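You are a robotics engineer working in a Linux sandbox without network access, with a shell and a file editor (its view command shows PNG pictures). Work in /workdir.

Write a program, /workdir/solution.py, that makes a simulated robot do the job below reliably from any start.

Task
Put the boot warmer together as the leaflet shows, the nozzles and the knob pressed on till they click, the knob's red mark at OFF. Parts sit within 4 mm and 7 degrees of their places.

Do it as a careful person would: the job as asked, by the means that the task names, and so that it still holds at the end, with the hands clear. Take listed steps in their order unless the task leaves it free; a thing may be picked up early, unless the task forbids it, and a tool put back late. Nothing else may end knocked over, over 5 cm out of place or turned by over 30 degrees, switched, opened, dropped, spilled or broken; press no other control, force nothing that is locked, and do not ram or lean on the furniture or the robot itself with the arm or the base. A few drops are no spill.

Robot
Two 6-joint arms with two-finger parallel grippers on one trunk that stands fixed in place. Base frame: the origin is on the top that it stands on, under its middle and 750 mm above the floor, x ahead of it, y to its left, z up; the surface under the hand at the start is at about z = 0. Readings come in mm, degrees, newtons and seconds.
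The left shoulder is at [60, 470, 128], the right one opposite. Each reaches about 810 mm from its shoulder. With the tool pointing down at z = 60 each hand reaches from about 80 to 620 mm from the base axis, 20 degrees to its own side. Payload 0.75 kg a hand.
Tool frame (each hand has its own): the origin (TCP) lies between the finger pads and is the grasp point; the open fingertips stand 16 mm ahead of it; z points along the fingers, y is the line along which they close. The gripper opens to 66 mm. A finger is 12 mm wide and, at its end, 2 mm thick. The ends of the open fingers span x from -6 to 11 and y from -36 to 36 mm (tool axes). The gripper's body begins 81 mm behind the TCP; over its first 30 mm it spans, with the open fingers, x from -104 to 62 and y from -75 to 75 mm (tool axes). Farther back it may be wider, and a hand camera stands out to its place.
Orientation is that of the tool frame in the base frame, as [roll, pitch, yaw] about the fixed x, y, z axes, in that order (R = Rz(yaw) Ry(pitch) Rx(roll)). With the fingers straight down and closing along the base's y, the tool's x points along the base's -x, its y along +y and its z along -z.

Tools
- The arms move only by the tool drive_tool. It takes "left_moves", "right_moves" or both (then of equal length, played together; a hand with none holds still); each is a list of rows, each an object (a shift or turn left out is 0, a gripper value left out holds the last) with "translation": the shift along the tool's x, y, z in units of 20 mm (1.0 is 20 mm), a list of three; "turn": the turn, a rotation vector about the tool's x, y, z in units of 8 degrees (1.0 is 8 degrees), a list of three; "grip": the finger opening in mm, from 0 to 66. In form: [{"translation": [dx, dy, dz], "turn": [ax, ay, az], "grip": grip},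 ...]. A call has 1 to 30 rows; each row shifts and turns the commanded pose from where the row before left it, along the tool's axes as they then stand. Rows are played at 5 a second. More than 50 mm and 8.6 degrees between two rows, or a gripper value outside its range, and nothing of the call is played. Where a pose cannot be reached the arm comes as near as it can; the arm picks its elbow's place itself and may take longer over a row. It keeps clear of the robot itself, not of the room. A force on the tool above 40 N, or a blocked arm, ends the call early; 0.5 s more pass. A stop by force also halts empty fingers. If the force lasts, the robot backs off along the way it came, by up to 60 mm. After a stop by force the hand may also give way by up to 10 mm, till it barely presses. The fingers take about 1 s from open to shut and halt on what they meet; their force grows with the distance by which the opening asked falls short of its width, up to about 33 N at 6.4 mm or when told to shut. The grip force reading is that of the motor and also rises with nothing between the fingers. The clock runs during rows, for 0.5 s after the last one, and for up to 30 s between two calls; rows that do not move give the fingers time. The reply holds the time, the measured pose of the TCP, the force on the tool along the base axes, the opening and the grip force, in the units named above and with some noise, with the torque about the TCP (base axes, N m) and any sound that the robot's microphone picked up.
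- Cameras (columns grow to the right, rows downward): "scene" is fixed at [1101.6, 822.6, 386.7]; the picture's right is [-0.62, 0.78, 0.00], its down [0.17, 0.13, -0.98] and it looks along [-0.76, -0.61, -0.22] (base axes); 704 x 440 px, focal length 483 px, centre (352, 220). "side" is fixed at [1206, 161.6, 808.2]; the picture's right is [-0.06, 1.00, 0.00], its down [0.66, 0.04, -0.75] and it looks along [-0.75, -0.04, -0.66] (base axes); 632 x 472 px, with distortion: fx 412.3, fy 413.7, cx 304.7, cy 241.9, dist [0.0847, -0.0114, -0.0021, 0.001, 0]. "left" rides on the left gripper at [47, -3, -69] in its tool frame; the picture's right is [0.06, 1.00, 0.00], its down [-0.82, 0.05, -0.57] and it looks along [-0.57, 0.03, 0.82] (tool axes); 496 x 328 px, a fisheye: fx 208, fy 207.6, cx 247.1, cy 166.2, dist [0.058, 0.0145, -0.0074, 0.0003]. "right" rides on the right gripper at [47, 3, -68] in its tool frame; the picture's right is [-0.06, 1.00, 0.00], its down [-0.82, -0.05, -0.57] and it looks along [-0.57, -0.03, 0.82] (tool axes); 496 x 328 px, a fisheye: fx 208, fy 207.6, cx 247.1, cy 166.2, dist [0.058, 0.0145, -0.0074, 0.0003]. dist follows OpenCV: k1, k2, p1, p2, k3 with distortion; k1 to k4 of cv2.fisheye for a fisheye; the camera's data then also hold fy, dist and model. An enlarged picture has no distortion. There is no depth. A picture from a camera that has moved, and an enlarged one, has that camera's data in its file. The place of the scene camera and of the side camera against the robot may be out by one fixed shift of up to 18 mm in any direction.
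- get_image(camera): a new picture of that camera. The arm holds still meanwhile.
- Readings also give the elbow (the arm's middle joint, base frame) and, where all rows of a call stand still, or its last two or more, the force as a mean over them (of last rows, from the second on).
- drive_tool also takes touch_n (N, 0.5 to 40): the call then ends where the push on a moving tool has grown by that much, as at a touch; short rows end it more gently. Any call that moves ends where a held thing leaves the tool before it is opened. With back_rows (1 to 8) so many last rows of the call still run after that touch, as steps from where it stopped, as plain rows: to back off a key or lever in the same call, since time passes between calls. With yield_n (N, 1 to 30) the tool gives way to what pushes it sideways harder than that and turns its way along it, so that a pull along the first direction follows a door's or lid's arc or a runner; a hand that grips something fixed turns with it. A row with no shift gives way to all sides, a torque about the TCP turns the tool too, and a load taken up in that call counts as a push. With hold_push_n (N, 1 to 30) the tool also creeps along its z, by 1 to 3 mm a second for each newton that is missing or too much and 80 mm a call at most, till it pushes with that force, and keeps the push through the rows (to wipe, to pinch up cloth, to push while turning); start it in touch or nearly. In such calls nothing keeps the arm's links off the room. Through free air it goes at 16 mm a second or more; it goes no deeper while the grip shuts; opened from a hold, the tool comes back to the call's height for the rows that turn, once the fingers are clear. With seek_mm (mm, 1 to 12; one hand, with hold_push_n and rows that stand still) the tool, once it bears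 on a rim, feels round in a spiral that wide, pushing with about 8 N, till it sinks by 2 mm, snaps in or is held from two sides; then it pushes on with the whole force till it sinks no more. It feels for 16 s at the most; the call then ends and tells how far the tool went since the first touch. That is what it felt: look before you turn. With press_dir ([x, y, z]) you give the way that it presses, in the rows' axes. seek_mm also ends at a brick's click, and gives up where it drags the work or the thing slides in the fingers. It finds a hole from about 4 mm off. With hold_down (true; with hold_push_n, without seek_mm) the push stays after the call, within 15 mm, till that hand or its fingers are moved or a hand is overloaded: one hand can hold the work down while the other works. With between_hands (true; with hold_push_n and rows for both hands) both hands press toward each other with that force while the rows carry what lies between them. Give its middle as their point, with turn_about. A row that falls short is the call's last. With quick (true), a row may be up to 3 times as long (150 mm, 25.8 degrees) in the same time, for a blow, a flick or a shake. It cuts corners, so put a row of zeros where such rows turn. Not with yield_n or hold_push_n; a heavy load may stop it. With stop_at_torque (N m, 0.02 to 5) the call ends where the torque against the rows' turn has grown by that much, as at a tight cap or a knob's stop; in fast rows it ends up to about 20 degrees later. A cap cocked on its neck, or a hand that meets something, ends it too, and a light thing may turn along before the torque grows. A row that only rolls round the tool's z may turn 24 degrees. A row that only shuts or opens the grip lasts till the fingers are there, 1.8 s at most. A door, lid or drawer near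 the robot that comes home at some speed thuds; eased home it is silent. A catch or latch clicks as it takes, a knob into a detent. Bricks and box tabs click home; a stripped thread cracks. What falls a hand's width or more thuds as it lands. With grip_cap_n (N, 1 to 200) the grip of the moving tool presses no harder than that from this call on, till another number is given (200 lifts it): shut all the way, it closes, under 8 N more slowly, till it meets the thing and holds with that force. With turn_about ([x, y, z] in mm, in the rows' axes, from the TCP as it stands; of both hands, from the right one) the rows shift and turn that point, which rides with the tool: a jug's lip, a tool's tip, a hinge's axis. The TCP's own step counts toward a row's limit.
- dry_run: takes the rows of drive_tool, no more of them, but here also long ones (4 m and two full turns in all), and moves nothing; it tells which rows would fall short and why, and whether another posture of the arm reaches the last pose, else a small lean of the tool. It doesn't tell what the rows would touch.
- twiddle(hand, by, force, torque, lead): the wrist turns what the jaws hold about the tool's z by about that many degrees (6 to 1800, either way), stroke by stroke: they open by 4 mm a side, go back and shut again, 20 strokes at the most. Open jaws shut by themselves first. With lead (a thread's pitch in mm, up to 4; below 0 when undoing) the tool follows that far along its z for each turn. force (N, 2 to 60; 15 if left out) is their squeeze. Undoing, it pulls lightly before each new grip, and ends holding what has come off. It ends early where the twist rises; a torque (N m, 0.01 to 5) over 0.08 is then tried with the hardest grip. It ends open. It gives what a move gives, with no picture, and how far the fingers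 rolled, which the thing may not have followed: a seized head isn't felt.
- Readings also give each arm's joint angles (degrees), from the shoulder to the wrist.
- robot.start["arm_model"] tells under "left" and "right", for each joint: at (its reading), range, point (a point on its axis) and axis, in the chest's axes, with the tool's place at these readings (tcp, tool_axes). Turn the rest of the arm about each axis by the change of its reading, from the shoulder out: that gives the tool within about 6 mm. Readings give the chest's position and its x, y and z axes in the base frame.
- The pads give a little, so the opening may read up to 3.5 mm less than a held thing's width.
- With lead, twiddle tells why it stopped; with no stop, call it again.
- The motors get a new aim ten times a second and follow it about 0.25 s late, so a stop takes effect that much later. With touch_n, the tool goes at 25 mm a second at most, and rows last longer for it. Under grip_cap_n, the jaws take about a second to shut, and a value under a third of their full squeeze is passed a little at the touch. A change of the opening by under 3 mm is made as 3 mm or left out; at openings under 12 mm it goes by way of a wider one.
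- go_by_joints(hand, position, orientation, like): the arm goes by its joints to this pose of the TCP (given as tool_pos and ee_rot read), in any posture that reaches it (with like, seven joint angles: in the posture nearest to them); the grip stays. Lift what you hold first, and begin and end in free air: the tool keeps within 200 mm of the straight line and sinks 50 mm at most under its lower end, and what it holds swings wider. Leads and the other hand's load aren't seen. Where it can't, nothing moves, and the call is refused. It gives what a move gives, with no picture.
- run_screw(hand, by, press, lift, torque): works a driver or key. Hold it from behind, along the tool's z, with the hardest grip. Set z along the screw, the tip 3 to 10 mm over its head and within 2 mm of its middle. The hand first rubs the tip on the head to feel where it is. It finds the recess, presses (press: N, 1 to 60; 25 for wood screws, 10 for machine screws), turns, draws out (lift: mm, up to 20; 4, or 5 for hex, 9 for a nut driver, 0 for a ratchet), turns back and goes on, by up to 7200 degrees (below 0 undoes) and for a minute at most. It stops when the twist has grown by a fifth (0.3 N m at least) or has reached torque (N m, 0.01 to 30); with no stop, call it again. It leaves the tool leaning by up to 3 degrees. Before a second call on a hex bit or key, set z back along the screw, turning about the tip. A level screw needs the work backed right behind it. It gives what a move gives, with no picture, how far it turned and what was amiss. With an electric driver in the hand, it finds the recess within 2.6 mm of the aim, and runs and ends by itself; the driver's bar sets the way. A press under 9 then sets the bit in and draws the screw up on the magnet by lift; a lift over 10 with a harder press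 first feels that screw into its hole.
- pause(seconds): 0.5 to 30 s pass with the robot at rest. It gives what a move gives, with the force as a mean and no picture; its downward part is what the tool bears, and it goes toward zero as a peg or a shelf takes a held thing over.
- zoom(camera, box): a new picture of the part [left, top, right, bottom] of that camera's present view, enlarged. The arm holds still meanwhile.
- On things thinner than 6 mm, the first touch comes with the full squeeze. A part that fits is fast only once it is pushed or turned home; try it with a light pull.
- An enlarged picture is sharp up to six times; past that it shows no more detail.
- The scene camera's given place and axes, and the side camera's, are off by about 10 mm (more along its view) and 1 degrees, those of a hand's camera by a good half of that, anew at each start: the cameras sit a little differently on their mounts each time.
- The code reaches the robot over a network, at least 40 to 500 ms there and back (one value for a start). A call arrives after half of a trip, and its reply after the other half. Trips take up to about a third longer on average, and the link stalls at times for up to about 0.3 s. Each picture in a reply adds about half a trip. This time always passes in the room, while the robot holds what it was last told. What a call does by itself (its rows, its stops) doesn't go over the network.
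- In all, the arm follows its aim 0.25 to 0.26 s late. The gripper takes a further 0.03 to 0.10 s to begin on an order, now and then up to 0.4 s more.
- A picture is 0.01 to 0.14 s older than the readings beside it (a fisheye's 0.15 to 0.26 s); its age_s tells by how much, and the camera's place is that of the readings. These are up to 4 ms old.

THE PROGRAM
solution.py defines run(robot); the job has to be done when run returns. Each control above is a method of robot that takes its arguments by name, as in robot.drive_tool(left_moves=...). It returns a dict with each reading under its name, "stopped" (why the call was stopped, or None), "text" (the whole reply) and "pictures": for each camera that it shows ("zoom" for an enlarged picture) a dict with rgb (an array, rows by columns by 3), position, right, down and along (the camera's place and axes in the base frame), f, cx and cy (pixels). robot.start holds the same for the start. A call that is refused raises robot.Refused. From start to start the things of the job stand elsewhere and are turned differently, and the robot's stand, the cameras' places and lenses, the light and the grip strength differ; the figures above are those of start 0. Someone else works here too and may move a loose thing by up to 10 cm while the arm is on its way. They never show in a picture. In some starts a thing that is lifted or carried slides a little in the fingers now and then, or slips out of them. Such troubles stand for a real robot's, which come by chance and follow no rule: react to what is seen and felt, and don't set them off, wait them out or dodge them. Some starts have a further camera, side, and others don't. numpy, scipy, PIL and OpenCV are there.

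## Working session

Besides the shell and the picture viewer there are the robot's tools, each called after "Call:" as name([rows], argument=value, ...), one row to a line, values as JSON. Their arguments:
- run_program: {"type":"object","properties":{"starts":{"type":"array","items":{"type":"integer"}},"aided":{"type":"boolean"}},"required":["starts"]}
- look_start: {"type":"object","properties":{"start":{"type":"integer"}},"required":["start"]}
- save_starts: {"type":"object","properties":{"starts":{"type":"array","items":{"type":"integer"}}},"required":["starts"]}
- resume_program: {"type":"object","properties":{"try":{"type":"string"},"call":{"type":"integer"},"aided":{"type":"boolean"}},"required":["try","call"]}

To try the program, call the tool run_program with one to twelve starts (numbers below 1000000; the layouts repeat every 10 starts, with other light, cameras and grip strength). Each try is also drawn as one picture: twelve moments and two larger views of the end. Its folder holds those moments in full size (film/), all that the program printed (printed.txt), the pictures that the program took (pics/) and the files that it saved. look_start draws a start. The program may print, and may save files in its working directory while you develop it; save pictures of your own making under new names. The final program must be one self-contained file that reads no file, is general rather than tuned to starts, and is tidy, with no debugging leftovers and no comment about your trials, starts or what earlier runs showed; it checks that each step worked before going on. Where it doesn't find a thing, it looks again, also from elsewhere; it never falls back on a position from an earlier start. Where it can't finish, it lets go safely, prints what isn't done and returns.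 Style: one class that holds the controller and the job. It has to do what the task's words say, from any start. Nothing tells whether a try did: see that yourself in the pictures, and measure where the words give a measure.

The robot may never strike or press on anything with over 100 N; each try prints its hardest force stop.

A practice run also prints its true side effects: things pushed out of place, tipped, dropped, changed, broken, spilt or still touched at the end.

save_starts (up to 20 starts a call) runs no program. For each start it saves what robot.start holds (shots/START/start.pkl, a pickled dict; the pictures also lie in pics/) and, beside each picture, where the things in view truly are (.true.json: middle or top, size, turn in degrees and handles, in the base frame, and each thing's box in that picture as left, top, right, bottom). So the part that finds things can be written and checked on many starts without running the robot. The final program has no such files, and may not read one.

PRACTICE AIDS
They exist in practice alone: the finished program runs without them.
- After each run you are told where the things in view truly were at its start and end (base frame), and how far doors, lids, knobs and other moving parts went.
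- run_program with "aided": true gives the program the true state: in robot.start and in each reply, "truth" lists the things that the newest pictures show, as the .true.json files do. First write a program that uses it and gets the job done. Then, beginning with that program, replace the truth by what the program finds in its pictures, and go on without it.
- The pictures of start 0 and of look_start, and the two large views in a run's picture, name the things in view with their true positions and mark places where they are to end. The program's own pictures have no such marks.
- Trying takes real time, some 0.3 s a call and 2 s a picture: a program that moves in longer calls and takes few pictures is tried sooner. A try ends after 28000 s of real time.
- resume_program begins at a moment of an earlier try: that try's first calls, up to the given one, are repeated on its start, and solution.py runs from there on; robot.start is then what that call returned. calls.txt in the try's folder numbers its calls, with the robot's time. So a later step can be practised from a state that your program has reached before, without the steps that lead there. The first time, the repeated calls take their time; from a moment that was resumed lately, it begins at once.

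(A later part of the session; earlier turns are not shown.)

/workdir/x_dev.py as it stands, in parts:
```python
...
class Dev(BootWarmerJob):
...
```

```bash
cd /workdir; cp -r src old/src_first_full
cut -c1-170 runs/017_start12/dev.txt | sed 's/  */ /g; s/\[ /[/g' | head -85
```

```text
61 155 [('mitte', 1.71), ('boot ', 1.55), ('knob', 1.43), ('short', 1.42), ('short', 1.32), ('mitte', 1.29), ('boot ', 1.27), ('long ', 1.22), ('long ', 1.21)] ['scene', 
61 155 KEPT s0.pkl
61 155 plan knob left m-2.2 tilt15 z22 at [356. 216. 11.]
64 198 pick score 0.73 n156 moved [-2.22 -0.09 -1.42] [0.04 -1.24 -0. ] #0
70 209 hold score 0.68 n124 moved [-0.44 0.58 0.17] [-0.34 0. -0.15] #1
74 222 hold score 0.77 n60 moved [-0.17 1.13 0.05] [-0.51 0.23 0.16] #2
74 222 hand score 0.53 n93 vs seat [-1.53 -4.27 19.2 ] lean [-0.61 0.13] yaw -0.2 #3
76 222 joint score 0.58 n175 moved [-0.52 0.07 0.74] [-0.54 -1.06 -0.01] vs seat [-1.33 -4.03 19.96] lean [0.52 0.5 ] yaw -0.2 #4
83 233 hold score 0.78 n63 moved [-0.41 0.35 -0.07] [0.18 0.01 -0.01] #7
83 233 hand score 0.55 n103 vs seat [-1.59 -0.71 22.37] lean [-0.4 -0.04] yaw 0.2 #8
85 233 joint score 0.54 n175 moved [-0.38 -0.58 0.26] [-0.86 -0.95 -0. ] vs seat [-1.95 -0.05 22.63] lean [0.88 0.01] yaw 0.2 #9
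91 244 above off [0.17 0.41 15.67] [0.19 -0.02 -0.06] F [1.9 -2.5 0.4] op 31.0
92 247 down off [0.78 -0.72 0.74] [0.03 0.04 0.13] F [0.1 -1.8 4.6] op 31.0
93 248 push 4 off [0.27 -0.2 0.55] [0.07 0.08 0.13] F [-1.8 1.7 5.7] op 31.0 
94 250 push 8 off [-0.08 -0.4 0.35] [-0.11 -0.11 0.08] F [0.3 -1.3 6.7] op 31.0 
95 251 push 12 off [-0.21 -0.54 0.15] [0.01 0. 0.07] F [-0.4 -0.3 11.9] op 31.0 
96 252 push 16 off [0.24 -0.98 -0.84] [-0.04 -0.16 0.03] F [4.6 -6.2 19.7] op 31.0 heard: snap
97 254 push 20 off [0.05 -1.12 -1.18] [-0.14 0. 0.01] F [5.2 -5.9 23.1] op 31.0 
98 255 push 24 off [-0.39 -0.68 -3.38] [-0.05 0.09 0. ] F [5.5 -6.4 22.8] op 31.0 
99 256 push 28 off [-0.51 -0.55 -4.27] [0.03 0.12 -0.01] F [3.7 -6.4 29.7] op 31.0 
100 258 eased off [-0.27 0.17 -3.25] [0.07 0.06 0.02] F [-2.6 2.9 0.2] op 31.0
105 262 seated score 0.63 n289 moved [0.25 -0.19 -0.04] [0.51 0.21 0. ] vs seat [-0.22 -0.07 -0.03] lean [-0.51 0.22] yaw 0.0 #12
105 262 plan short tube left m-1.7 tilt35 z58 at [345. -103. 62.]
107 274 pick score 0.71 n215 moved [-2.93 -1.37 3.42] [-0.88 0.25 0. ] #15
113 285 hold score 0.72 n123 moved [0.19 0.25 -1.3 ] [-1.02 -0.95 0.02] #16
116 294 hold score 0.80 n133 moved [-0.59 0.79 0.17] [-0.4 -0.39 -0. ] #17
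116 294 hand score 0.64 n211 vs seat [1.56 -4.36 36.97] lean [-0.83 0.82] #18
118 294 joint score 0.65 n523 moved [0.28 -0.36 -0.26] [0.52 0.59 0.01] vs seat [1.45 -4.09 36.71] lean [-0.78 0.04] #19
125 305 hold score 0.79 n131 moved [0.46 -0.69 -0.03] [-0.14 -0. 0.02] #22
125 305 hand score 0.67 n217 vs seat [-0.67 -0.8 32.82] lean [0.03 0.99] #23
127 305 joint score 0.61 n527 moved [0.27 -0.52 -0.16] [0.4 0.3 0. ] vs seat [-0.79 -0.9 32.66] lean [-0.05 0.49] #24
133 316 above off [0.5 1.72 27.29] [0.4 0.11 0.05] F [-0.9 1.5 -0.9] op 30.0
134 320 down off [0.44 -0.73 0.71] [-0.25 -0.15 0.03] F [1.6 -2.7 3.3] op 30.0
135 321 push 4 off [0.44 -0.76 0.62] [-0.19 -0.24 -0.05] F [2.4 -3.1 7.3] op 30.0 
136 323 push 8 off [0.28 -0.74 0.43] [-0.16 -0.28 -0.14] F [3. -1.7 9. ] op 30.0 
137 324 eased off [0.22 -0.46 0.67] [-0.02 -0.36 -0.05] F [2. -0.8 1.1] op 30.0
142 328 seated score 0.67 n725 moved [0.05 0.53 0.81] [0.15 -0.12 -0. ] vs seat [0.59 0.35 0.8 ] lean [-0.19 -0.02] #27
142 328 plan short tube left m-1.7 tilt45 z58 at [542. 207. 62.]
145 342 pick score 0.75 n221 moved [-1.11 0.31 -0.65] [-0.18 -0.08 -0. ] #30
153 357 hold score 0.68 n138 moved [0.3 -0.74 -0.24] [0.05 0.39 -0.01] #31
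157 372 hold score 0.72 n144 moved [-0.69 0.35 -0.23] [0.32 0.15 -0. ] #32
157 372 hand score 0.73 n195 vs seat [-0.57 -0.69 34.31] lean [-0.72 -0.94] #33
159 372 joint score 0.63 n584 moved [0.27 -0.61 -0.05] [0.24 0.31 0.01] vs seat [-0.85 -0.96 34.28] lean [-0.67 -1.34] #34
166 383 hold score 0.70 n143 moved [-0. 0.21 0.7 ] [-0.04 -0.14 -0.01] #37
166 383 hand score 0.70 n197 vs seat [-0.31 -1.56 34.28] lean [-0.05 0.28] #38
168 383 joint score 0.66 n582 moved [0.07 -0.46 0.03] [0.28 0.2 0. ] vs seat [-0.53 -1.62 34.32] lean [-0.11 -0.05] #39
174 394 above off [-0.48 0.41 27.45] [-0.12 0.1 -0.13] F [0.4 -2.6 0.4] op 30.0
175 398 down off [0.72 -0.94 1.8 ] [0.19 -0.61 -0.42] F [-0.3 -0.4 4.5] op 30.0
176 400 push 4 off [0.59 -1.06 1.68] [-0.06 -0.47 -0.14] F [0. 1. 5.] op 30.0 
177 401 push 8 off [0.48 -1.05 1.58] [-0.05 -0.46 -0.14] F [0.3 -1.6 11.9] op 30.0 
178 402 eased off [0.69 -0.88 1.87] [-0.08 -0.47 -0.12] F [0.4 -2. 1.7] op 30.0
183 406 seated score 0.60 n730 moved [1.08 -0.01 1.46] [0.05 0.02 -0. ] vs seat [0.77 -0.73 1.46] lean [-0.02 -0.05] #42
183 406 plan mitten nozzle left m-3.5 tilt35 z44 at [598. 152. 46.]
186 423 pick score 0.87 n137 moved [-2.07 -1.58 -0.75] [-0.02 0.67 -0. ] #45
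199 446 hold score 0.85 n121 moved [-0.58 0.65 -0.02] [-0.66 -0.39 0.02] #46
202 454 hold score 0.85 n96 moved [-0.05 -0.27 0.11] [0.04 0. -0. ] #47
202 454 hand score 0.60 n68 vs seat [3.08 2.87 30.87] lean [-0.02 -0.59] #48
204 454 joint score 0.70 n306 moved [0.71 -1.34 0.91] [0.55 -0.05 -0. ] vs seat [3.54 1.73 31.8 ] lean [-0.22 -1.1 ] #49
211 465 hold score 0.84 n94 moved [0.03 0.07 -0.09] [0.01 0.05 0. ] #52
211 465 hand score 0.66 n61 vs seat [-0.47 0.01 26.56] lean [-0.03 0.72] #53
213 465 joint score 0.77 n307 moved [0.14 -0.01 -0.2 ] [0.58 0.2 0. ] vs seat [-0.36 0.36 26.36] lean [0.02 0.11] #54
219 476 above off [0.3 0.49 21.91] [-0.15 -0.53 0.04] F [-2.7 1.1 -2. ] op 38.9
220 479 down off [-0.09 -0.09 6.44] [-0.32 -0.7 -0.01] F [-0.2 0.8 2.7] op 38.9
221 480 push 4 off [-0.58 -0.6 6.28] [-0.4 -0.69 -0.55] F [0.3 0.6 2.7] op 38.9 
222 482 push 8 off [-0.64 -0.6 6.08] [-0.42 -0.61 -0.47] F [0.5 0.2 7.6] op 38.9 
223 483 push 12 off [-0.77 -0.35 5.1 ] [-0.26 -0.58 -0.51] F [0. 0.2 11.9] op 38.9 
224 484 push 16 off [-0.92 -0.27 4.32] [-0.18 -0.49 -0.41] F [-0.1 -1.2 15.2] op 38.9 
225 486 push 20 off [-1.14 -0.14 3.53] [-0.07 -0.32 -0.31] F [-1.7 -0.2 17.7] op 38.9 
226 487 push 24 off [-1.57 0.25 -0.61] [0.54 0.1 -0.46] F [-0.9 0.6 21.1] op 38.9 heard: snap
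227 489 push 28 off [-1.02 -0.35 -0.82] [0.35 0.02 -0.27] F [3.1 -1.5 28.1] op 38.9 
228 490 eased off [-1.64 0.46 0.1 ] [0.66 -0.01 -0.61] F [0.1 -0.2 -1.6] op 38.9
233 494 seated score 0.82 n265 moved [-1.34 0.04 -5.21] [0.01 -0.4 -0. ] vs seat [-1.08 0.33 -5.2 ] lean [-0.39 0.1 ] #57
233 494 plan mitten nozzle right m-2.8 tilt55 z33 at [411. -136. 21.]
237 510 pick score 0.82 n162 moved [-0.3 0.57 0.16] [0.42 0.34 0.63] #59
242 519 hold score 0.82 n152 moved [0.58 0.04 -0.08] [0.02 -0.31 0.48] #60
246 533 hold score 0.84 n95 moved [-1.27 -0.3 -0.54] [0.32 0.3 0.06] #61
246 533 hand score 0.63 n120 vs seat [-0.76 -0.09 32.83] lean [-0.5 0.29] #62
248 533 joint score 0.70 n308 moved [0.95 0.47 -0.33] [-0.22 -0.04 -0. ] vs seat [-0.19 -0.95 32.5 ] lean [-0.3 0.39] #63
255 544 hold score 0.85 n96 moved [-0.28 0.3 0.2 ] [0.02 0.05 0.04] #66
255 544 hand score 0.61 n103 vs seat [-0.1 0.48 24.2 ] lean [-0.16 -0.36] #67
257 544 joint score 0.74 n313 moved [-0.09 0.18 0.1 ] [-0.1 -0.11 -0. ] vs seat [0.01 0.53 24.31] lean [-0.09 -0.23] #68
263 555 above off [0.06 1.18 25.12] [0.75 0.06 0.09] F [2.1 2.1 0.8] op 39.3
264 558 down off [0.05 1.63 6.22] [0.47 -0.54 0.56] F [-0.3 0.2 3.6] op 39.3
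265 560 push 4 off [0.19 1.45 5.22] [0.49 -0.63 0.63] F [0.4 1.8 8. ] op 39.3 
266 561 push 8 off [-0.39 0.65 4.61] [0.32 -0.46 0.48] F [-0.6 -1.9 10.4] op 39.3 
```

View /workdir/runs/017_start12/film.png

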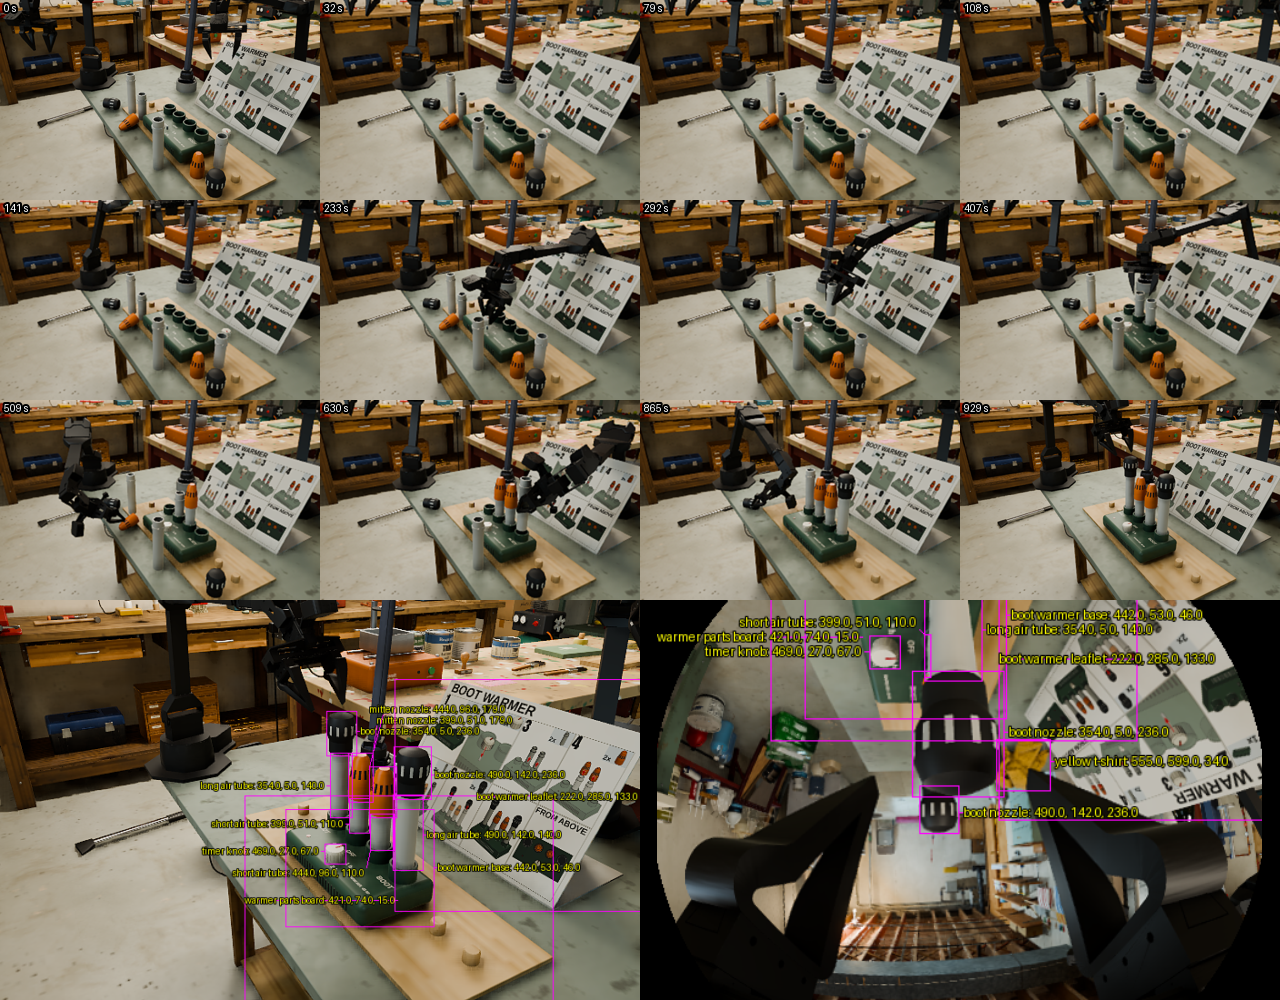

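```bash
cd /workdir && ls && wc -l src/*.py && cat build.py
```

```text
allplan.sh
build.py
dev.py
lib0.py
logsheet.py
mont.py
old
pics
runs
sheet.py
shots
show.py
solution.py
src
start0
t_base.py
t_cal.py
t_find.py
t_fr.py
t_leaf.py
t_parts.py
t_plan.py
t_prep.py
t_sel.py
t_v.py
t_x.py
tmp
x1.py
x2.py
x3.py
x4.py
x_dev.py
x_log.py
  174 src/a_geom.py
   92 src/b_models.py
  179 src/c_arm.py
  227 src/d_vision.py
  119 src/e_find.py
   92 src/f_plan.py
  356 src/m_job.py
   82 src/n_survey.py
  178 src/o_work.py
 1499 total
import sys,glob
s=''.join(open(f).read() for f in sorted(glob.glob('/workdir/src/*.py')))
for f in sys.argv[1:]: s+='\n\n'+open(f).read()
open('/workdir/solution.py','w').write(s)
```

```bash
cd /workdir && cat src/a_geom.py src/b_models.py src/c_arm.py
```

```text
from types import SimpleNamespace as Record

import cv2
import numpy as np
from scipy.optimize import least_squares
from scipy.sparse.csgraph import dijkstra
from scipy.spatial import ConvexHull
from scipy.spatial.transform import Rotation

cv2.setNumThreads(1)

DEG = np.pi / 180
UP = np.array([0.0, 0.0, 1.0])


# ---------------------------------------------------------------- poses

def unit(v):
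    return v / np.maximum(np.linalg.norm(v, axis=-1, keepdims=True), 1e-12)


def wrap(angle):
    return (angle + np.pi) % (2 * np.pi) - np.pi


def turn(vector):
    return Rotation.from_rotvec(vector).as_matrix()


def turn_of(matrix):
    return Rotation.from_matrix(matrix).as_rotvec()


def about(axis, angle):
    """Rotation(s) about coordinate axis 0, 1 or 2."""
    c, s = np.cos(angle), np.sin(angle)
    i, j = (axis + 1) % 3, (axis + 2) % 3
    m = np.zeros(np.shape(angle) + (3, 3))
    m[..., axis, axis] = 1
    m[..., i, i], m[..., j, j], m[..., j, i], m[..., i, j] = c, c, s, -s
    return m


def pose(rotation=np.eye(3), position=(0, 0, 0)):
    shape = np.broadcast_shapes(np.shape(rotation)[:-2], np.shape(position)[:-1])
    m = np.zeros(shape + (4, 4))
    m[..., :3, :3], m[..., :3, 3], m[..., 3, 3] = rotation, position, 1
    return m


def shift(vector):
    return pose(position=vector)


def inverse(m):
    return np.linalg.inv(m)


def carry(m, points):
    """Points (n, 3) moved by one pose or by a stack of poses."""
    return np.asarray(points) @ np.swapaxes(m[..., :3, :3], -1, -2) + m[..., None, :3, 3]


def twist(step, pivot):
    """The rigid motion(s) that turn by step[3:] about the pivot and shift it by step[:3]."""
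    rotation = turn(step[..., 3:])
    return pose(rotation, pivot + step[..., :3] - rotation @ pivot)


def gap(a, b):
    """The shift and turn, in base axes, that lead from pose a to pose b."""
    return np.r_[b[:3, 3] - a[:3, 3], turn_of(b[:3, :3] @ a[:3, :3].T)]


def swing(a, b):
    """The smallest rotation that takes direction a to direction b."""
    normal = np.cross(a, b)
    size = np.linalg.norm(normal)
    if size < 1e-9:
        normal = np.cross(a, np.eye(3)[np.argmin(abs(np.asarray(a)))])
    return turn(unit(normal) * np.arctan2(size, np.dot(a, b)))


# ---------------------------------------------------------------- shapes

def hull(points):
    """A convex solid: its face planes and a ball around it."""
    points = np.asarray(points, float)
    middle = (points.min(0) + points.max(0)) / 2
    planes = ConvexHull(points).equations
    _, keep = np.unique(planes[:, :3].round(2) + 0.0, axis=0, return_index=True)
    return Record(planes=planes[keep], middle=middle, reach=np.linalg.norm(points - middle, axis=1).max())


def corners(xs, ys, zs):
    return np.array([(x, y, z) for x in xs for y in ys for z in zs], float)


def rings(profile, count=16, at=(0, 0, 0)):
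    """Points on the circles (radius, height) of a profile."""
    a = np.arange(count) * 2 * np.pi / count
    return np.vstack([np.c_[r * np.cos(a), r * np.sin(a), np.full(count, z)] for r, z in profile]) + at


def placed(solid, m):
    normals = solid.planes[:, :3] @ m[:3, :3].T
    return Record(planes=np.c_[normals, solid.planes[:, 3] - normals @ m[:3, 3]],
                  middle=m[:3, :3] @ solid.middle + m[:3, 3], reach=solid.reach)


def shape(lathes=(), lines=(), solids=(), **more):
    """A model: turned surfaces (pose, profile), straight edges and convex solids."""
    return Record(lathes=[(m, np.array(p, float)) for m, p in lathes],
                  lines=np.array(lines, float).reshape(-1, 2, 3), solids=list(solids), **more)


def clearance(solids, points, limit=60.0):
    """The distance of each point from the nearest solid (below 0 inside), at most the limit."""
    flat = points.reshape(-1, 3)
    out = np.full(len(flat), limit)
    for solid in solids:
        near = np.flatnonzero(((flat - solid.middle) ** 2).sum(1) < (solid.reach + limit) ** 2)
        if len(near):
            out[near] = np.minimum(out[near], (flat[near] @ solid.planes[:, :3].T + solid.planes[:, 3]).max(1))
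    return out.reshape(points.shape[:-1])


def hidden(solids, points, eye, margin=0.0):
    """Which of the points a solid, grown by the margin, hides from the eye."""
    out = np.zeros(len(points), bool)
    ray = eye - points
    length2 = (ray ** 2).sum(1)
    for solid in solids:
        to = solid.middle - points
        along = np.clip((to * ray).sum(1) / length2, 0, 1)
        near = np.flatnonzero(~out & (((to - along[:, None] * ray) ** 2).sum(1) < (solid.reach + abs(margin)) ** 2))
        if len(near):
            start = points[near] @ solid.planes[:, :3].T + solid.planes[:, 3] - margin
            rate = ray[near] @ solid.planes[:, :3].T
            rate[rate == 0] = 1e-9
            cut = -start / rate
            out[near] = np.where(rate < 0, cut, 0).max(1).clip(0) < np.where(rate > 0, cut, 1).min(1).clip(None, 1)
    return out


def outline(model, eye, step):
    """Points on the model's edges and silhouettes as seen from the eye, and their tangents."""
    def line(a, b):
        count = max(1, int(np.linalg.norm(b - a) / step))
        return np.c_[a + (np.arange(count)[:, None] + 0.5) / count * (b - a), np.tile(unit(b - a), (count, 1))]

    found = [np.zeros((0, 6))] + [line(a, b) for a, b in model.lines]
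    for m, profile in model.lathes:
        ex, ey, ez = m[:3, :3].T @ (eye - m[:3, 3])
        away, heading = max(np.hypot(ex, ey), 1e-6), np.arctan2(ey, ex)
        sides = np.diff(profile, axis=0)
        bounds = sides[:, 1] * profile[:-1, 0] + sides[:, 0] * (ez - profile[:-1, 1])
        parts = [np.zeros((0, 6))]
        for (r, z), (dr, dz), bound in zip(profile, sides, bounds):
            if dz > 2.5 and abs(bound) < dz * away:
                for a in heading + np.array([-1, 1]) * np.arccos(bound / (dz * away)):
                    out = np.array([np.cos(a), np.sin(a), 0])
                    parts.append(line(r * out + z * UP, (r + dr) * out + (z + dz) * UP))
        for k, (r, z) in enumerate(profile[1:-1]):
            count = max(8, int(2 * np.pi * r / step))
            a = (np.arange(count) + 0.5) * 2 * np.pi / count
            c, s, zero = np.cos(heading + a), np.sin(heading + a), np.zeros(count)
            facing = sides[k:k + 2, 1:] * away * np.cos(a) > bounds[k:k + 2, None]
            sharp = np.dot(*unit(sides[k:k + 2])) < 0.6
            parts.append(np.c_[r * c, r * s, zero + z, -s, c, zero][(facing[0] != facing[1]) | (facing[0] & sharp)])
        parts = np.vstack(parts)
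        found.append(np.c_[carry(m, parts[:, :3]), parts[:, 3:] @ m[:3, :3].T])
    found = np.vstack(found)
    return found[:, :3], found[:, 3:]


# ---------------------------------------------------------------- the things of the job

def thing(model, at=np.eye(4), **more):
    return Record(model=model, pose=at, **more)


def solids_of(things):
    return [placed(solid, t.pose) for t in things for solid in t.model.solids]


def turned(name, profile, pieces, **more):
    """A round part, upright on its lower rim. The pieces are the convex stretches of its profile."""
    profile = np.array(profile, float)
    length, radius = profile[:, 1].max(), profile[:, 0].max()
    outer = profile[pieces[0][0]:pieces[-1][1] + 1]
    heights = np.linspace(0, length, int(length / 11) + 2)
    skin = rings(np.vstack([outer, np.c_[np.interp(heights, outer[:, 1], outer[:, 0]), heights]]), 10)
    return shape([(np.eye(4), profile)], solids=[hull(rings(profile[a:b + 1])) for a, b in pieces],
                 name=name, length=length, radius=radius, outer=outer, skin=skin, **more)


def tube(name, length, grips):
    collar = length - 26
    return turned(name, [(13, 2), (13, 0), (16, 0), (16, collar), (18.6, collar), (18.6, collar + 6),
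                         (16, collar + 6), (16, length), (13, length), (13, length - 2)],
                  [(2, 3), (4, 5), (6, 7)], width=32, tint="pale", lean=1.0, clicks=False,
                  grips=grips, pinches=(22, 42, length - 46, length - 4), backs=(0, 6), tilt=45)


KNOB = turned("knob", [(0, 0), (15.7, 0), (15.7, 18.5), (14.6, 20), (0, 20)], [(1, 3)],
              width=31.5, tint="pale", lean=0.0, clicks=True,
              grips=(11,), pinches=(12,), backs=(11, 13), tilt=25)
SHORT_TUBE = tube("short tube", 105, (58,))
LONG_TUBE = tube("long tube", 165, (75, 58, 110))
MITTEN_NOZZLE = turned("mitten nozzle", [(17.5, 2), (17.5, 0), (20.4, 0), (20.4, 28), (13, 68), (8, 74), (0, 74)],
                       [(2, 5)], width=40.8, tint="orange", lean=-10.5, clicks=True,
                       grips=(18, 31, 42), pinches=(16, 30, 46), backs=(3, 7), tilt=45)
BOOT_NOZZLE = turned("boot nozzle", [(17.5, 2), (17.5, 0), (20.4, 0), (20.4, 20), (25, 32), (25, 50), (20, 62),
                                     (8, 67), (0, 67)],
                     [(2, 3), (3, 7)], width=50, tint="dark", lean=0.0, clicks=True,
                     grips=(42, 52), pinches=(43, 52), backs=(0, 6), tilt=45)
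KIT = (KNOB, SHORT_TUBE, SHORT_TUBE, MITTEN_NOZZLE, MITTEN_NOZZLE, LONG_TUBE, LONG_TUBE, BOOT_NOZZLE, BOOT_NOZZLE)

BOARD_TOP, PEG_TOP = 9.0, 20.0
BASE_TOP, SOCKET_TOP, SOCKET_FLOOR, SHAFT_TOP, KNOB_SEAT = 48.0, 73.0, 48.0, 61.5, 49.0
INNER_SOCKETS, OUTER_SOCKETS = ((-32, 28), (32, 28)), ((-96, 28), (96, 28))
SHAFT = (0, -38)
SPIGOT = 20.0


def base_model():
    """The warmer's base: origin under its middle, x along its length, y from the dial to the sockets."""
    round_off = 10
    inner = corners((-120, 120), (-60, 60), (13, BASE_TOP - round_off))
    lathes = [(pose(swing(UP, unit(a - b)), b), [(round_off, 0), (round_off, np.linalg.norm(a - b))])
              for i, a in enumerate(inner) for b in inner[:i] if (a != b).sum() == 1]
    ball = unit(np.array([c for c in corners(*[(-1, 0, 1)] * 3) if c.any()])) * round_off
    solids = [hull((inner[:, None] + ball).reshape(-1, 3))]
    for x, y in INNER_SOCKETS + OUTER_SOCKETS:
        lathes.append((shift((x, y, 0)), [(22.7, BASE_TOP), (22.7, SOCKET_TOP), (18, SOCKET_TOP),
                                          (17.5, SOCKET_TOP - 3)]))
        solids.append(hull(rings([(22.7, BASE_TOP), (22.7, SOCKET_TOP - 1)], at=(x, y, 0))))
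    lathes.append((shift(SHAFT + (0,)), [(3, BASE_TOP), (3, SHAFT_TOP), (0, SHAFT_TOP)]))
    lathes.append((shift((-85, -42, 0)), [(3.7, BASE_TOP), (3.7, BASE_TOP + 1.3), (0, BASE_TOP + 1.3)]))
    return shape(lathes, solids=solids, name="base", tint="green", spots=corners((-80, 0, 80), (-50, -15), (BASE_TOP,)))


def loop(points):
    return [(points[i - 1], points[i]) for i in range(len(points))]


def board_model():
    """The parts board, with its origin in the middle of its top."""
    top = np.array([(-300, -110, 0), (300, -110, 0), (300, 110, 0), (-300, 110, 0)], float)
    foot = top - BOARD_TOP * UP
    pegs = [hull(rings([(11.5, 0), (11.5, PEG_TOP)], 8, (x, 3, 0))) for x in (-250, -180, 180, 250)]
    return shape(lines=loop(top) + loop(foot), solids=[hull(np.vstack([top, foot]))] + pegs, name="board")


def leaflet_model():
    """The leaflet on its leaning stand, facing its own -y."""
    face = np.array([(-211, -96, 4.5), (211, -96, 4.5), (211, 55, 267), (-211, 55, 267)])
    foot = corners((-210, 210), (-96, 97), (0, 4))
    ridge = [corner + about(0, a) @ (0, 2, 0) - 2 * UP for corner in face[2:] for a in np.arange(0, 181, 30) * DEG]
    return shape(lines=loop(face), solids=[hull(np.vstack([face[:2], ridge, foot]))], name="leaflet", tint="pale",
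                 spots=face.mean(0) + 0.85 * (face - face.mean(0)))


BASE, BOARD, LEAFLET = base_model(), board_model(), leaflet_model()
BOARD_FROM_BASE = shift((0, 30, 0))


# ---------------------------------------------------------------- the arm

ELBOW = np.array([59.5, 0.0, 300.0])
FOREARM, HAND, OPEN = 300.0, 199.8, 66.0
JOINT_LOW = np.array([-120, -98, 27, -166, 11, -166]) * DEG
JOINT_HIGH = np.array([120, 65, 165, 166, 120, 166]) * DEG
JOINT_SIGNS = {"left": np.array([-1, 1, 1, -1, 1, -1]), "right": np.ones(6)}
LEVERS = np.array([520, 520, 400, 170, 200, 130])
STIFFNESS = np.array([130.0, 190.0, 330.0, 60.0, 130.0, 30.0]) * 1000
ROCKING = np.array([1.2, 2.2, -1.6, 1.5, 1.5, 1.5]) * DEG
LENS = np.array([47.0, 0.0, -68.0])
SIGHT = 18 * DEG
FINGER = np.array([[(x, y, z) for x in xs for y in ys] for z, xs, ys in
                   ((16, (-1.9, 8.3), (0, 0.9)), (-48, (-25.7, 21.4), (6.6, 29)), (-70, (-25.7, 21.4), (6.6, 29)))])
HAND_BLOCKS = [corners((-32, 32), (-75, 75), (-95, -70)), corners((-30, 24), (-22, 22), (-200, -95)),
               corners((40, 62), (-9, 9), (-92, -66)),
               np.array([(x, y, z) for x, z in ((-103, -100), (-118, -126), (-57, -126), (-70, -153))
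                         for y in (-22, 22)], float),
               np.array([(x, y, z) for x, z in ((-30, -90), (-30, -115), (-80, -112), (-64, -140))
                         for y in (-22, 22)], float)]
UPPER_ARM_SKIN = np.vstack([corners((10,), (-20, 20), range(130, 250, 9)),
                            [(x, y, 238 + 0.62 * x) for x in range(20, 81, 12) for y in (-42, 42)]])
ELBOW_SKIN = corners((20,), (-50, 50), range(-12, 80, 15))
FOREARM_SPINE, FOREARM_RADII = corners((0,), (0,), range(90, 301, 30)), np.array([25, 25, 25, 30, 36, 36, 36, 36])
UPPER_ARM_SOLID = hull(corners((-35, 60), (-35, 35), (0, 335)))
FOREARM_SOLID = hull(corners((-35, 35), (-35, 35), (-30, 330)))
HAND_SOLIDS = [hull(block) for block in HAND_BLOCKS]


def links(shoulder, q):
    """The poses of upper arm, forearm and tool at joint angles q (..., 6)."""
    swivel = about(2, q[..., 0])
    upper, fore = swivel @ about(1, q[..., 1]), swivel @ about(1, q[..., 1] + q[..., 2])
    elbow = shoulder + upper @ ELBOW
    tool = fore @ about(2, q[..., 3]) @ about(1, q[..., 4]) @ about(2, q[..., 5])
    return pose(upper, shoulder), pose(fore, elbow), pose(tool, elbow + FOREARM * fore[..., 2] + HAND * tool[..., 2])


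def tool_pose(shoulder, q):
    return links(shoulder, q)[2]


def posture(shoulder, tool):
    """The joint angles (elbow up, wrist bent down) for tool poses; out of reach, the arm is stretched."""
    wrist = tool[..., :3, 3] - HAND * tool[..., :3, 2] - shoulder
    upper, slant = np.linalg.norm(ELBOW), np.arctan2(ELBOW[0], ELBOW[2])
    bend = np.arccos(np.clip(((wrist ** 2).sum(-1) - upper ** 2 - FOREARM ** 2) / (2 * upper * FOREARM), -1, 1))
    swivel = np.arctan2(wrist[..., 1], wrist[..., 0])
    lift = (np.arctan2(np.hypot(wrist[..., 0], wrist[..., 1]), wrist[..., 2]) - slant
            - np.arctan2(FOREARM * np.sin(bend), upper + FOREARM * np.cos(bend)))
    rest = np.swapaxes(about(2, swivel) @ about(1, lift + bend + slant), -1, -2) @ tool[..., :3, :3]
    return np.stack([swivel, lift, bend + slant, np.arctan2(rest[..., 1, 2], rest[..., 0, 2]),
                     np.arccos(np.clip(rest[..., 2, 2], -1, 1)), np.arctan2(rest[..., 2, 1], -rest[..., 2, 0])], -1)


def leeway(q):
    """How far, in degrees, the tightest joint is from the end of its working range."""
    return np.minimum(q - JOINT_LOW, JOINT_HIGH - q).min(-1) / DEG


def jacobian(shoulder, q):
    here = tool_pose(shoulder, q)
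    return np.array([gap(here, there) for there in tool_pose(shoulder, q + 1e-5 * np.eye(6))]).T / 1e-5


def block_skin(block, step):
    """Points on the faces of a six-sided block, given by its eight corners."""
    block = np.reshape(block, (2, 2, 2, 3))
    spans = [np.linalg.norm(np.diff(block, axis=k), axis=-1).max() for k in range(3)]
    grid = corners(*[np.linspace(0, 1, int(span / step) + 2) for span in spans])
    grid = grid[((grid == 0) | (grid == 1)).any(1)]
    u, v, w = (np.c_[1 - g, g] for g in grid.T)
    return np.einsum("ni,nj,nk,ijkc->nc", u, v, w, block)


def finger_skin():
    neck = FINGER[0] + 0.4 * (FINGER[1] - FINGER[0])
    return np.vstack([block_skin([FINGER[0], neck], 11), block_skin([neck, FINGER[1]], 19),
                      block_skin(FINGER[1:], 24)])


FINGER_SKIN = np.unique(finger_skin(), axis=0)
BODY_SKIN = np.vstack([block_skin(block, 24) for block in HAND_BLOCKS])


def both_fingers(points, opening):
    one = points + (0, opening / 2, 0)
    return one, one * (1, -1, 1)


def hand_skin(opening):
    return np.vstack(both_fingers(FINGER_SKIN, opening) + (BODY_SKIN,))


def fingers_model(opening):
    fingers = both_fingers(FINGER, opening)
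    return shape(lines=[line for f in fingers for line in [(f[0, 0], f[0, 2]), *zip(f[0], f[1])]],
                 solids=[hull(f.reshape(-1, 3)) for f in fingers])


def arm_solids(shoulder, q, opening):
    upper, fore, tool = links(shoulder, q)
    return [placed(UPPER_ARM_SOLID, upper), placed(FOREARM_SOLID, fore)] + \
        [placed(solid, tool) for solid in HAND_SOLIDS + fingers_model(opening).solids]


def arm_room(shoulder, q, skin, solids, limit=60.0, table=True):
    """The least distance of the arm, with these points in its tool frame, from the solids and the table.

    Near the shoulder and the elbow the arm strays less, so there a distance counts for more."""
    upper, fore, tool = links(shoulder, q)
    points = carry(tool, skin)
    inner = np.concatenate([carry(upper, UPPER_ARM_SKIN), carry(fore, ELBOW_SKIN)], -2)
    room = np.min([clearance(solids, points, limit).min(-1), 2 * clearance(solids, inner, limit / 2).min(-1),
                   (clearance(solids, carry(fore, FOREARM_SPINE), limit + 36) - FOREARM_RADII).min(-1)], axis=0)
    return np.minimum(room, points[..., 2].min(-1)) if table else room


def pointing(heading, tilt, roll=0.0):
    """Tool axes with the fingers tilted from straight down toward the heading, the camera underneath."""
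    return about(2, heading) @ about(1, np.pi - tilt) @ about(2, roll)


def friction(shoulder, q):
    """For each joint, the middle and half the width of the band in which its aim leaves it at rest."""
    _, fore, tool = links(shoulder, q)
    out = unit((fore[:3, 3] + FOREARM * fore[:3, 2] - shoulder) * (1, 1, 0))
    weight = tool[:3, 3] - 120 * tool[:3, 2]
    from_shoulder, from_elbow = (weight - shoulder) @ out / 450, (weight - fore[:3, 3]) @ out / 320
    return (np.array([0, -1.1 * from_shoulder, -0.42 * from_elbow, 0, 0, 0]) * DEG,
            np.array([0.12, 0.15 + 0.8 * from_shoulder, 0.1 + 0.25 * from_elbow, 0.15, 0.28, 0.25]) * DEG)


def travel(a, b):
    """Roughly how far, in mm, the hand's parts move between two postures."""
    return np.linalg.norm((a - b) * LEVERS, axis=-1)


def between(a, b, step, eased=False):
    share = np.linspace(0, 1, int(travel(a, b) / step) + 2)[1:, None]
    return a + (b - a) * ((1 - np.cos(np.pi * share)) / 2 if eased else share)


def find_route(shoulder, start, goal, skin, solids, margin):
    """Postures that lead from start to goal with the margin all round, less only near a tight end."""
    ends = np.array([start, goal])
    end_room = arm_room(shoulder, ends, skin, solids) - 1.5

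    def clear(q):
        allowed = (end_room + 0.15 * travel(q[:, None], ends)).min(1)
        return arm_room(shoulder, q, skin, solids) >= np.minimum(margin, allowed)

    rng = np.random.default_rng(0)
    lifts = shift(np.outer((40, 90, 150, 230), UP))[:, None] @ tool_pose(shoulder, ends)
    nodes = np.vstack([ends, posture(shoulder, lifts).reshape(-1, 6)])
    for extra in (0, 40, 120):
        mixed = start + rng.uniform(-0.1, 1.1, (extra, 1)) * (goal - start)
        more = mixed + rng.normal(size=(extra, 6)) * (10, 10, 14, 20, 15, 20) * DEG - (0, 14 * DEG, 0, 0, 0, 0)
        others = np.vstack([nodes[2:], more])
        others = others[leeway(others) > 0]
        nodes = np.vstack([ends, others[clear(others)]])
        cost, checked = travel(nodes[:, None], nodes) + 40, set()
        for _ in range(400):
            before = dijkstra(cost, indices=0, return_predecessors=True)[1]
            if before[1] < 0:
                break
            way = [1]
            while way[0]:
                way.insert(0, before[way[0]])
            for a, b in zip(way, way[1:]):
                if (a, b) not in checked and not clear(between(nodes[a], nodes[b], 16)).all():
                    cost[a, b] = cost[b, a] = 0
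                    break
                checked.add((a, b))
            else:
                return nodes[way]
    return None
```

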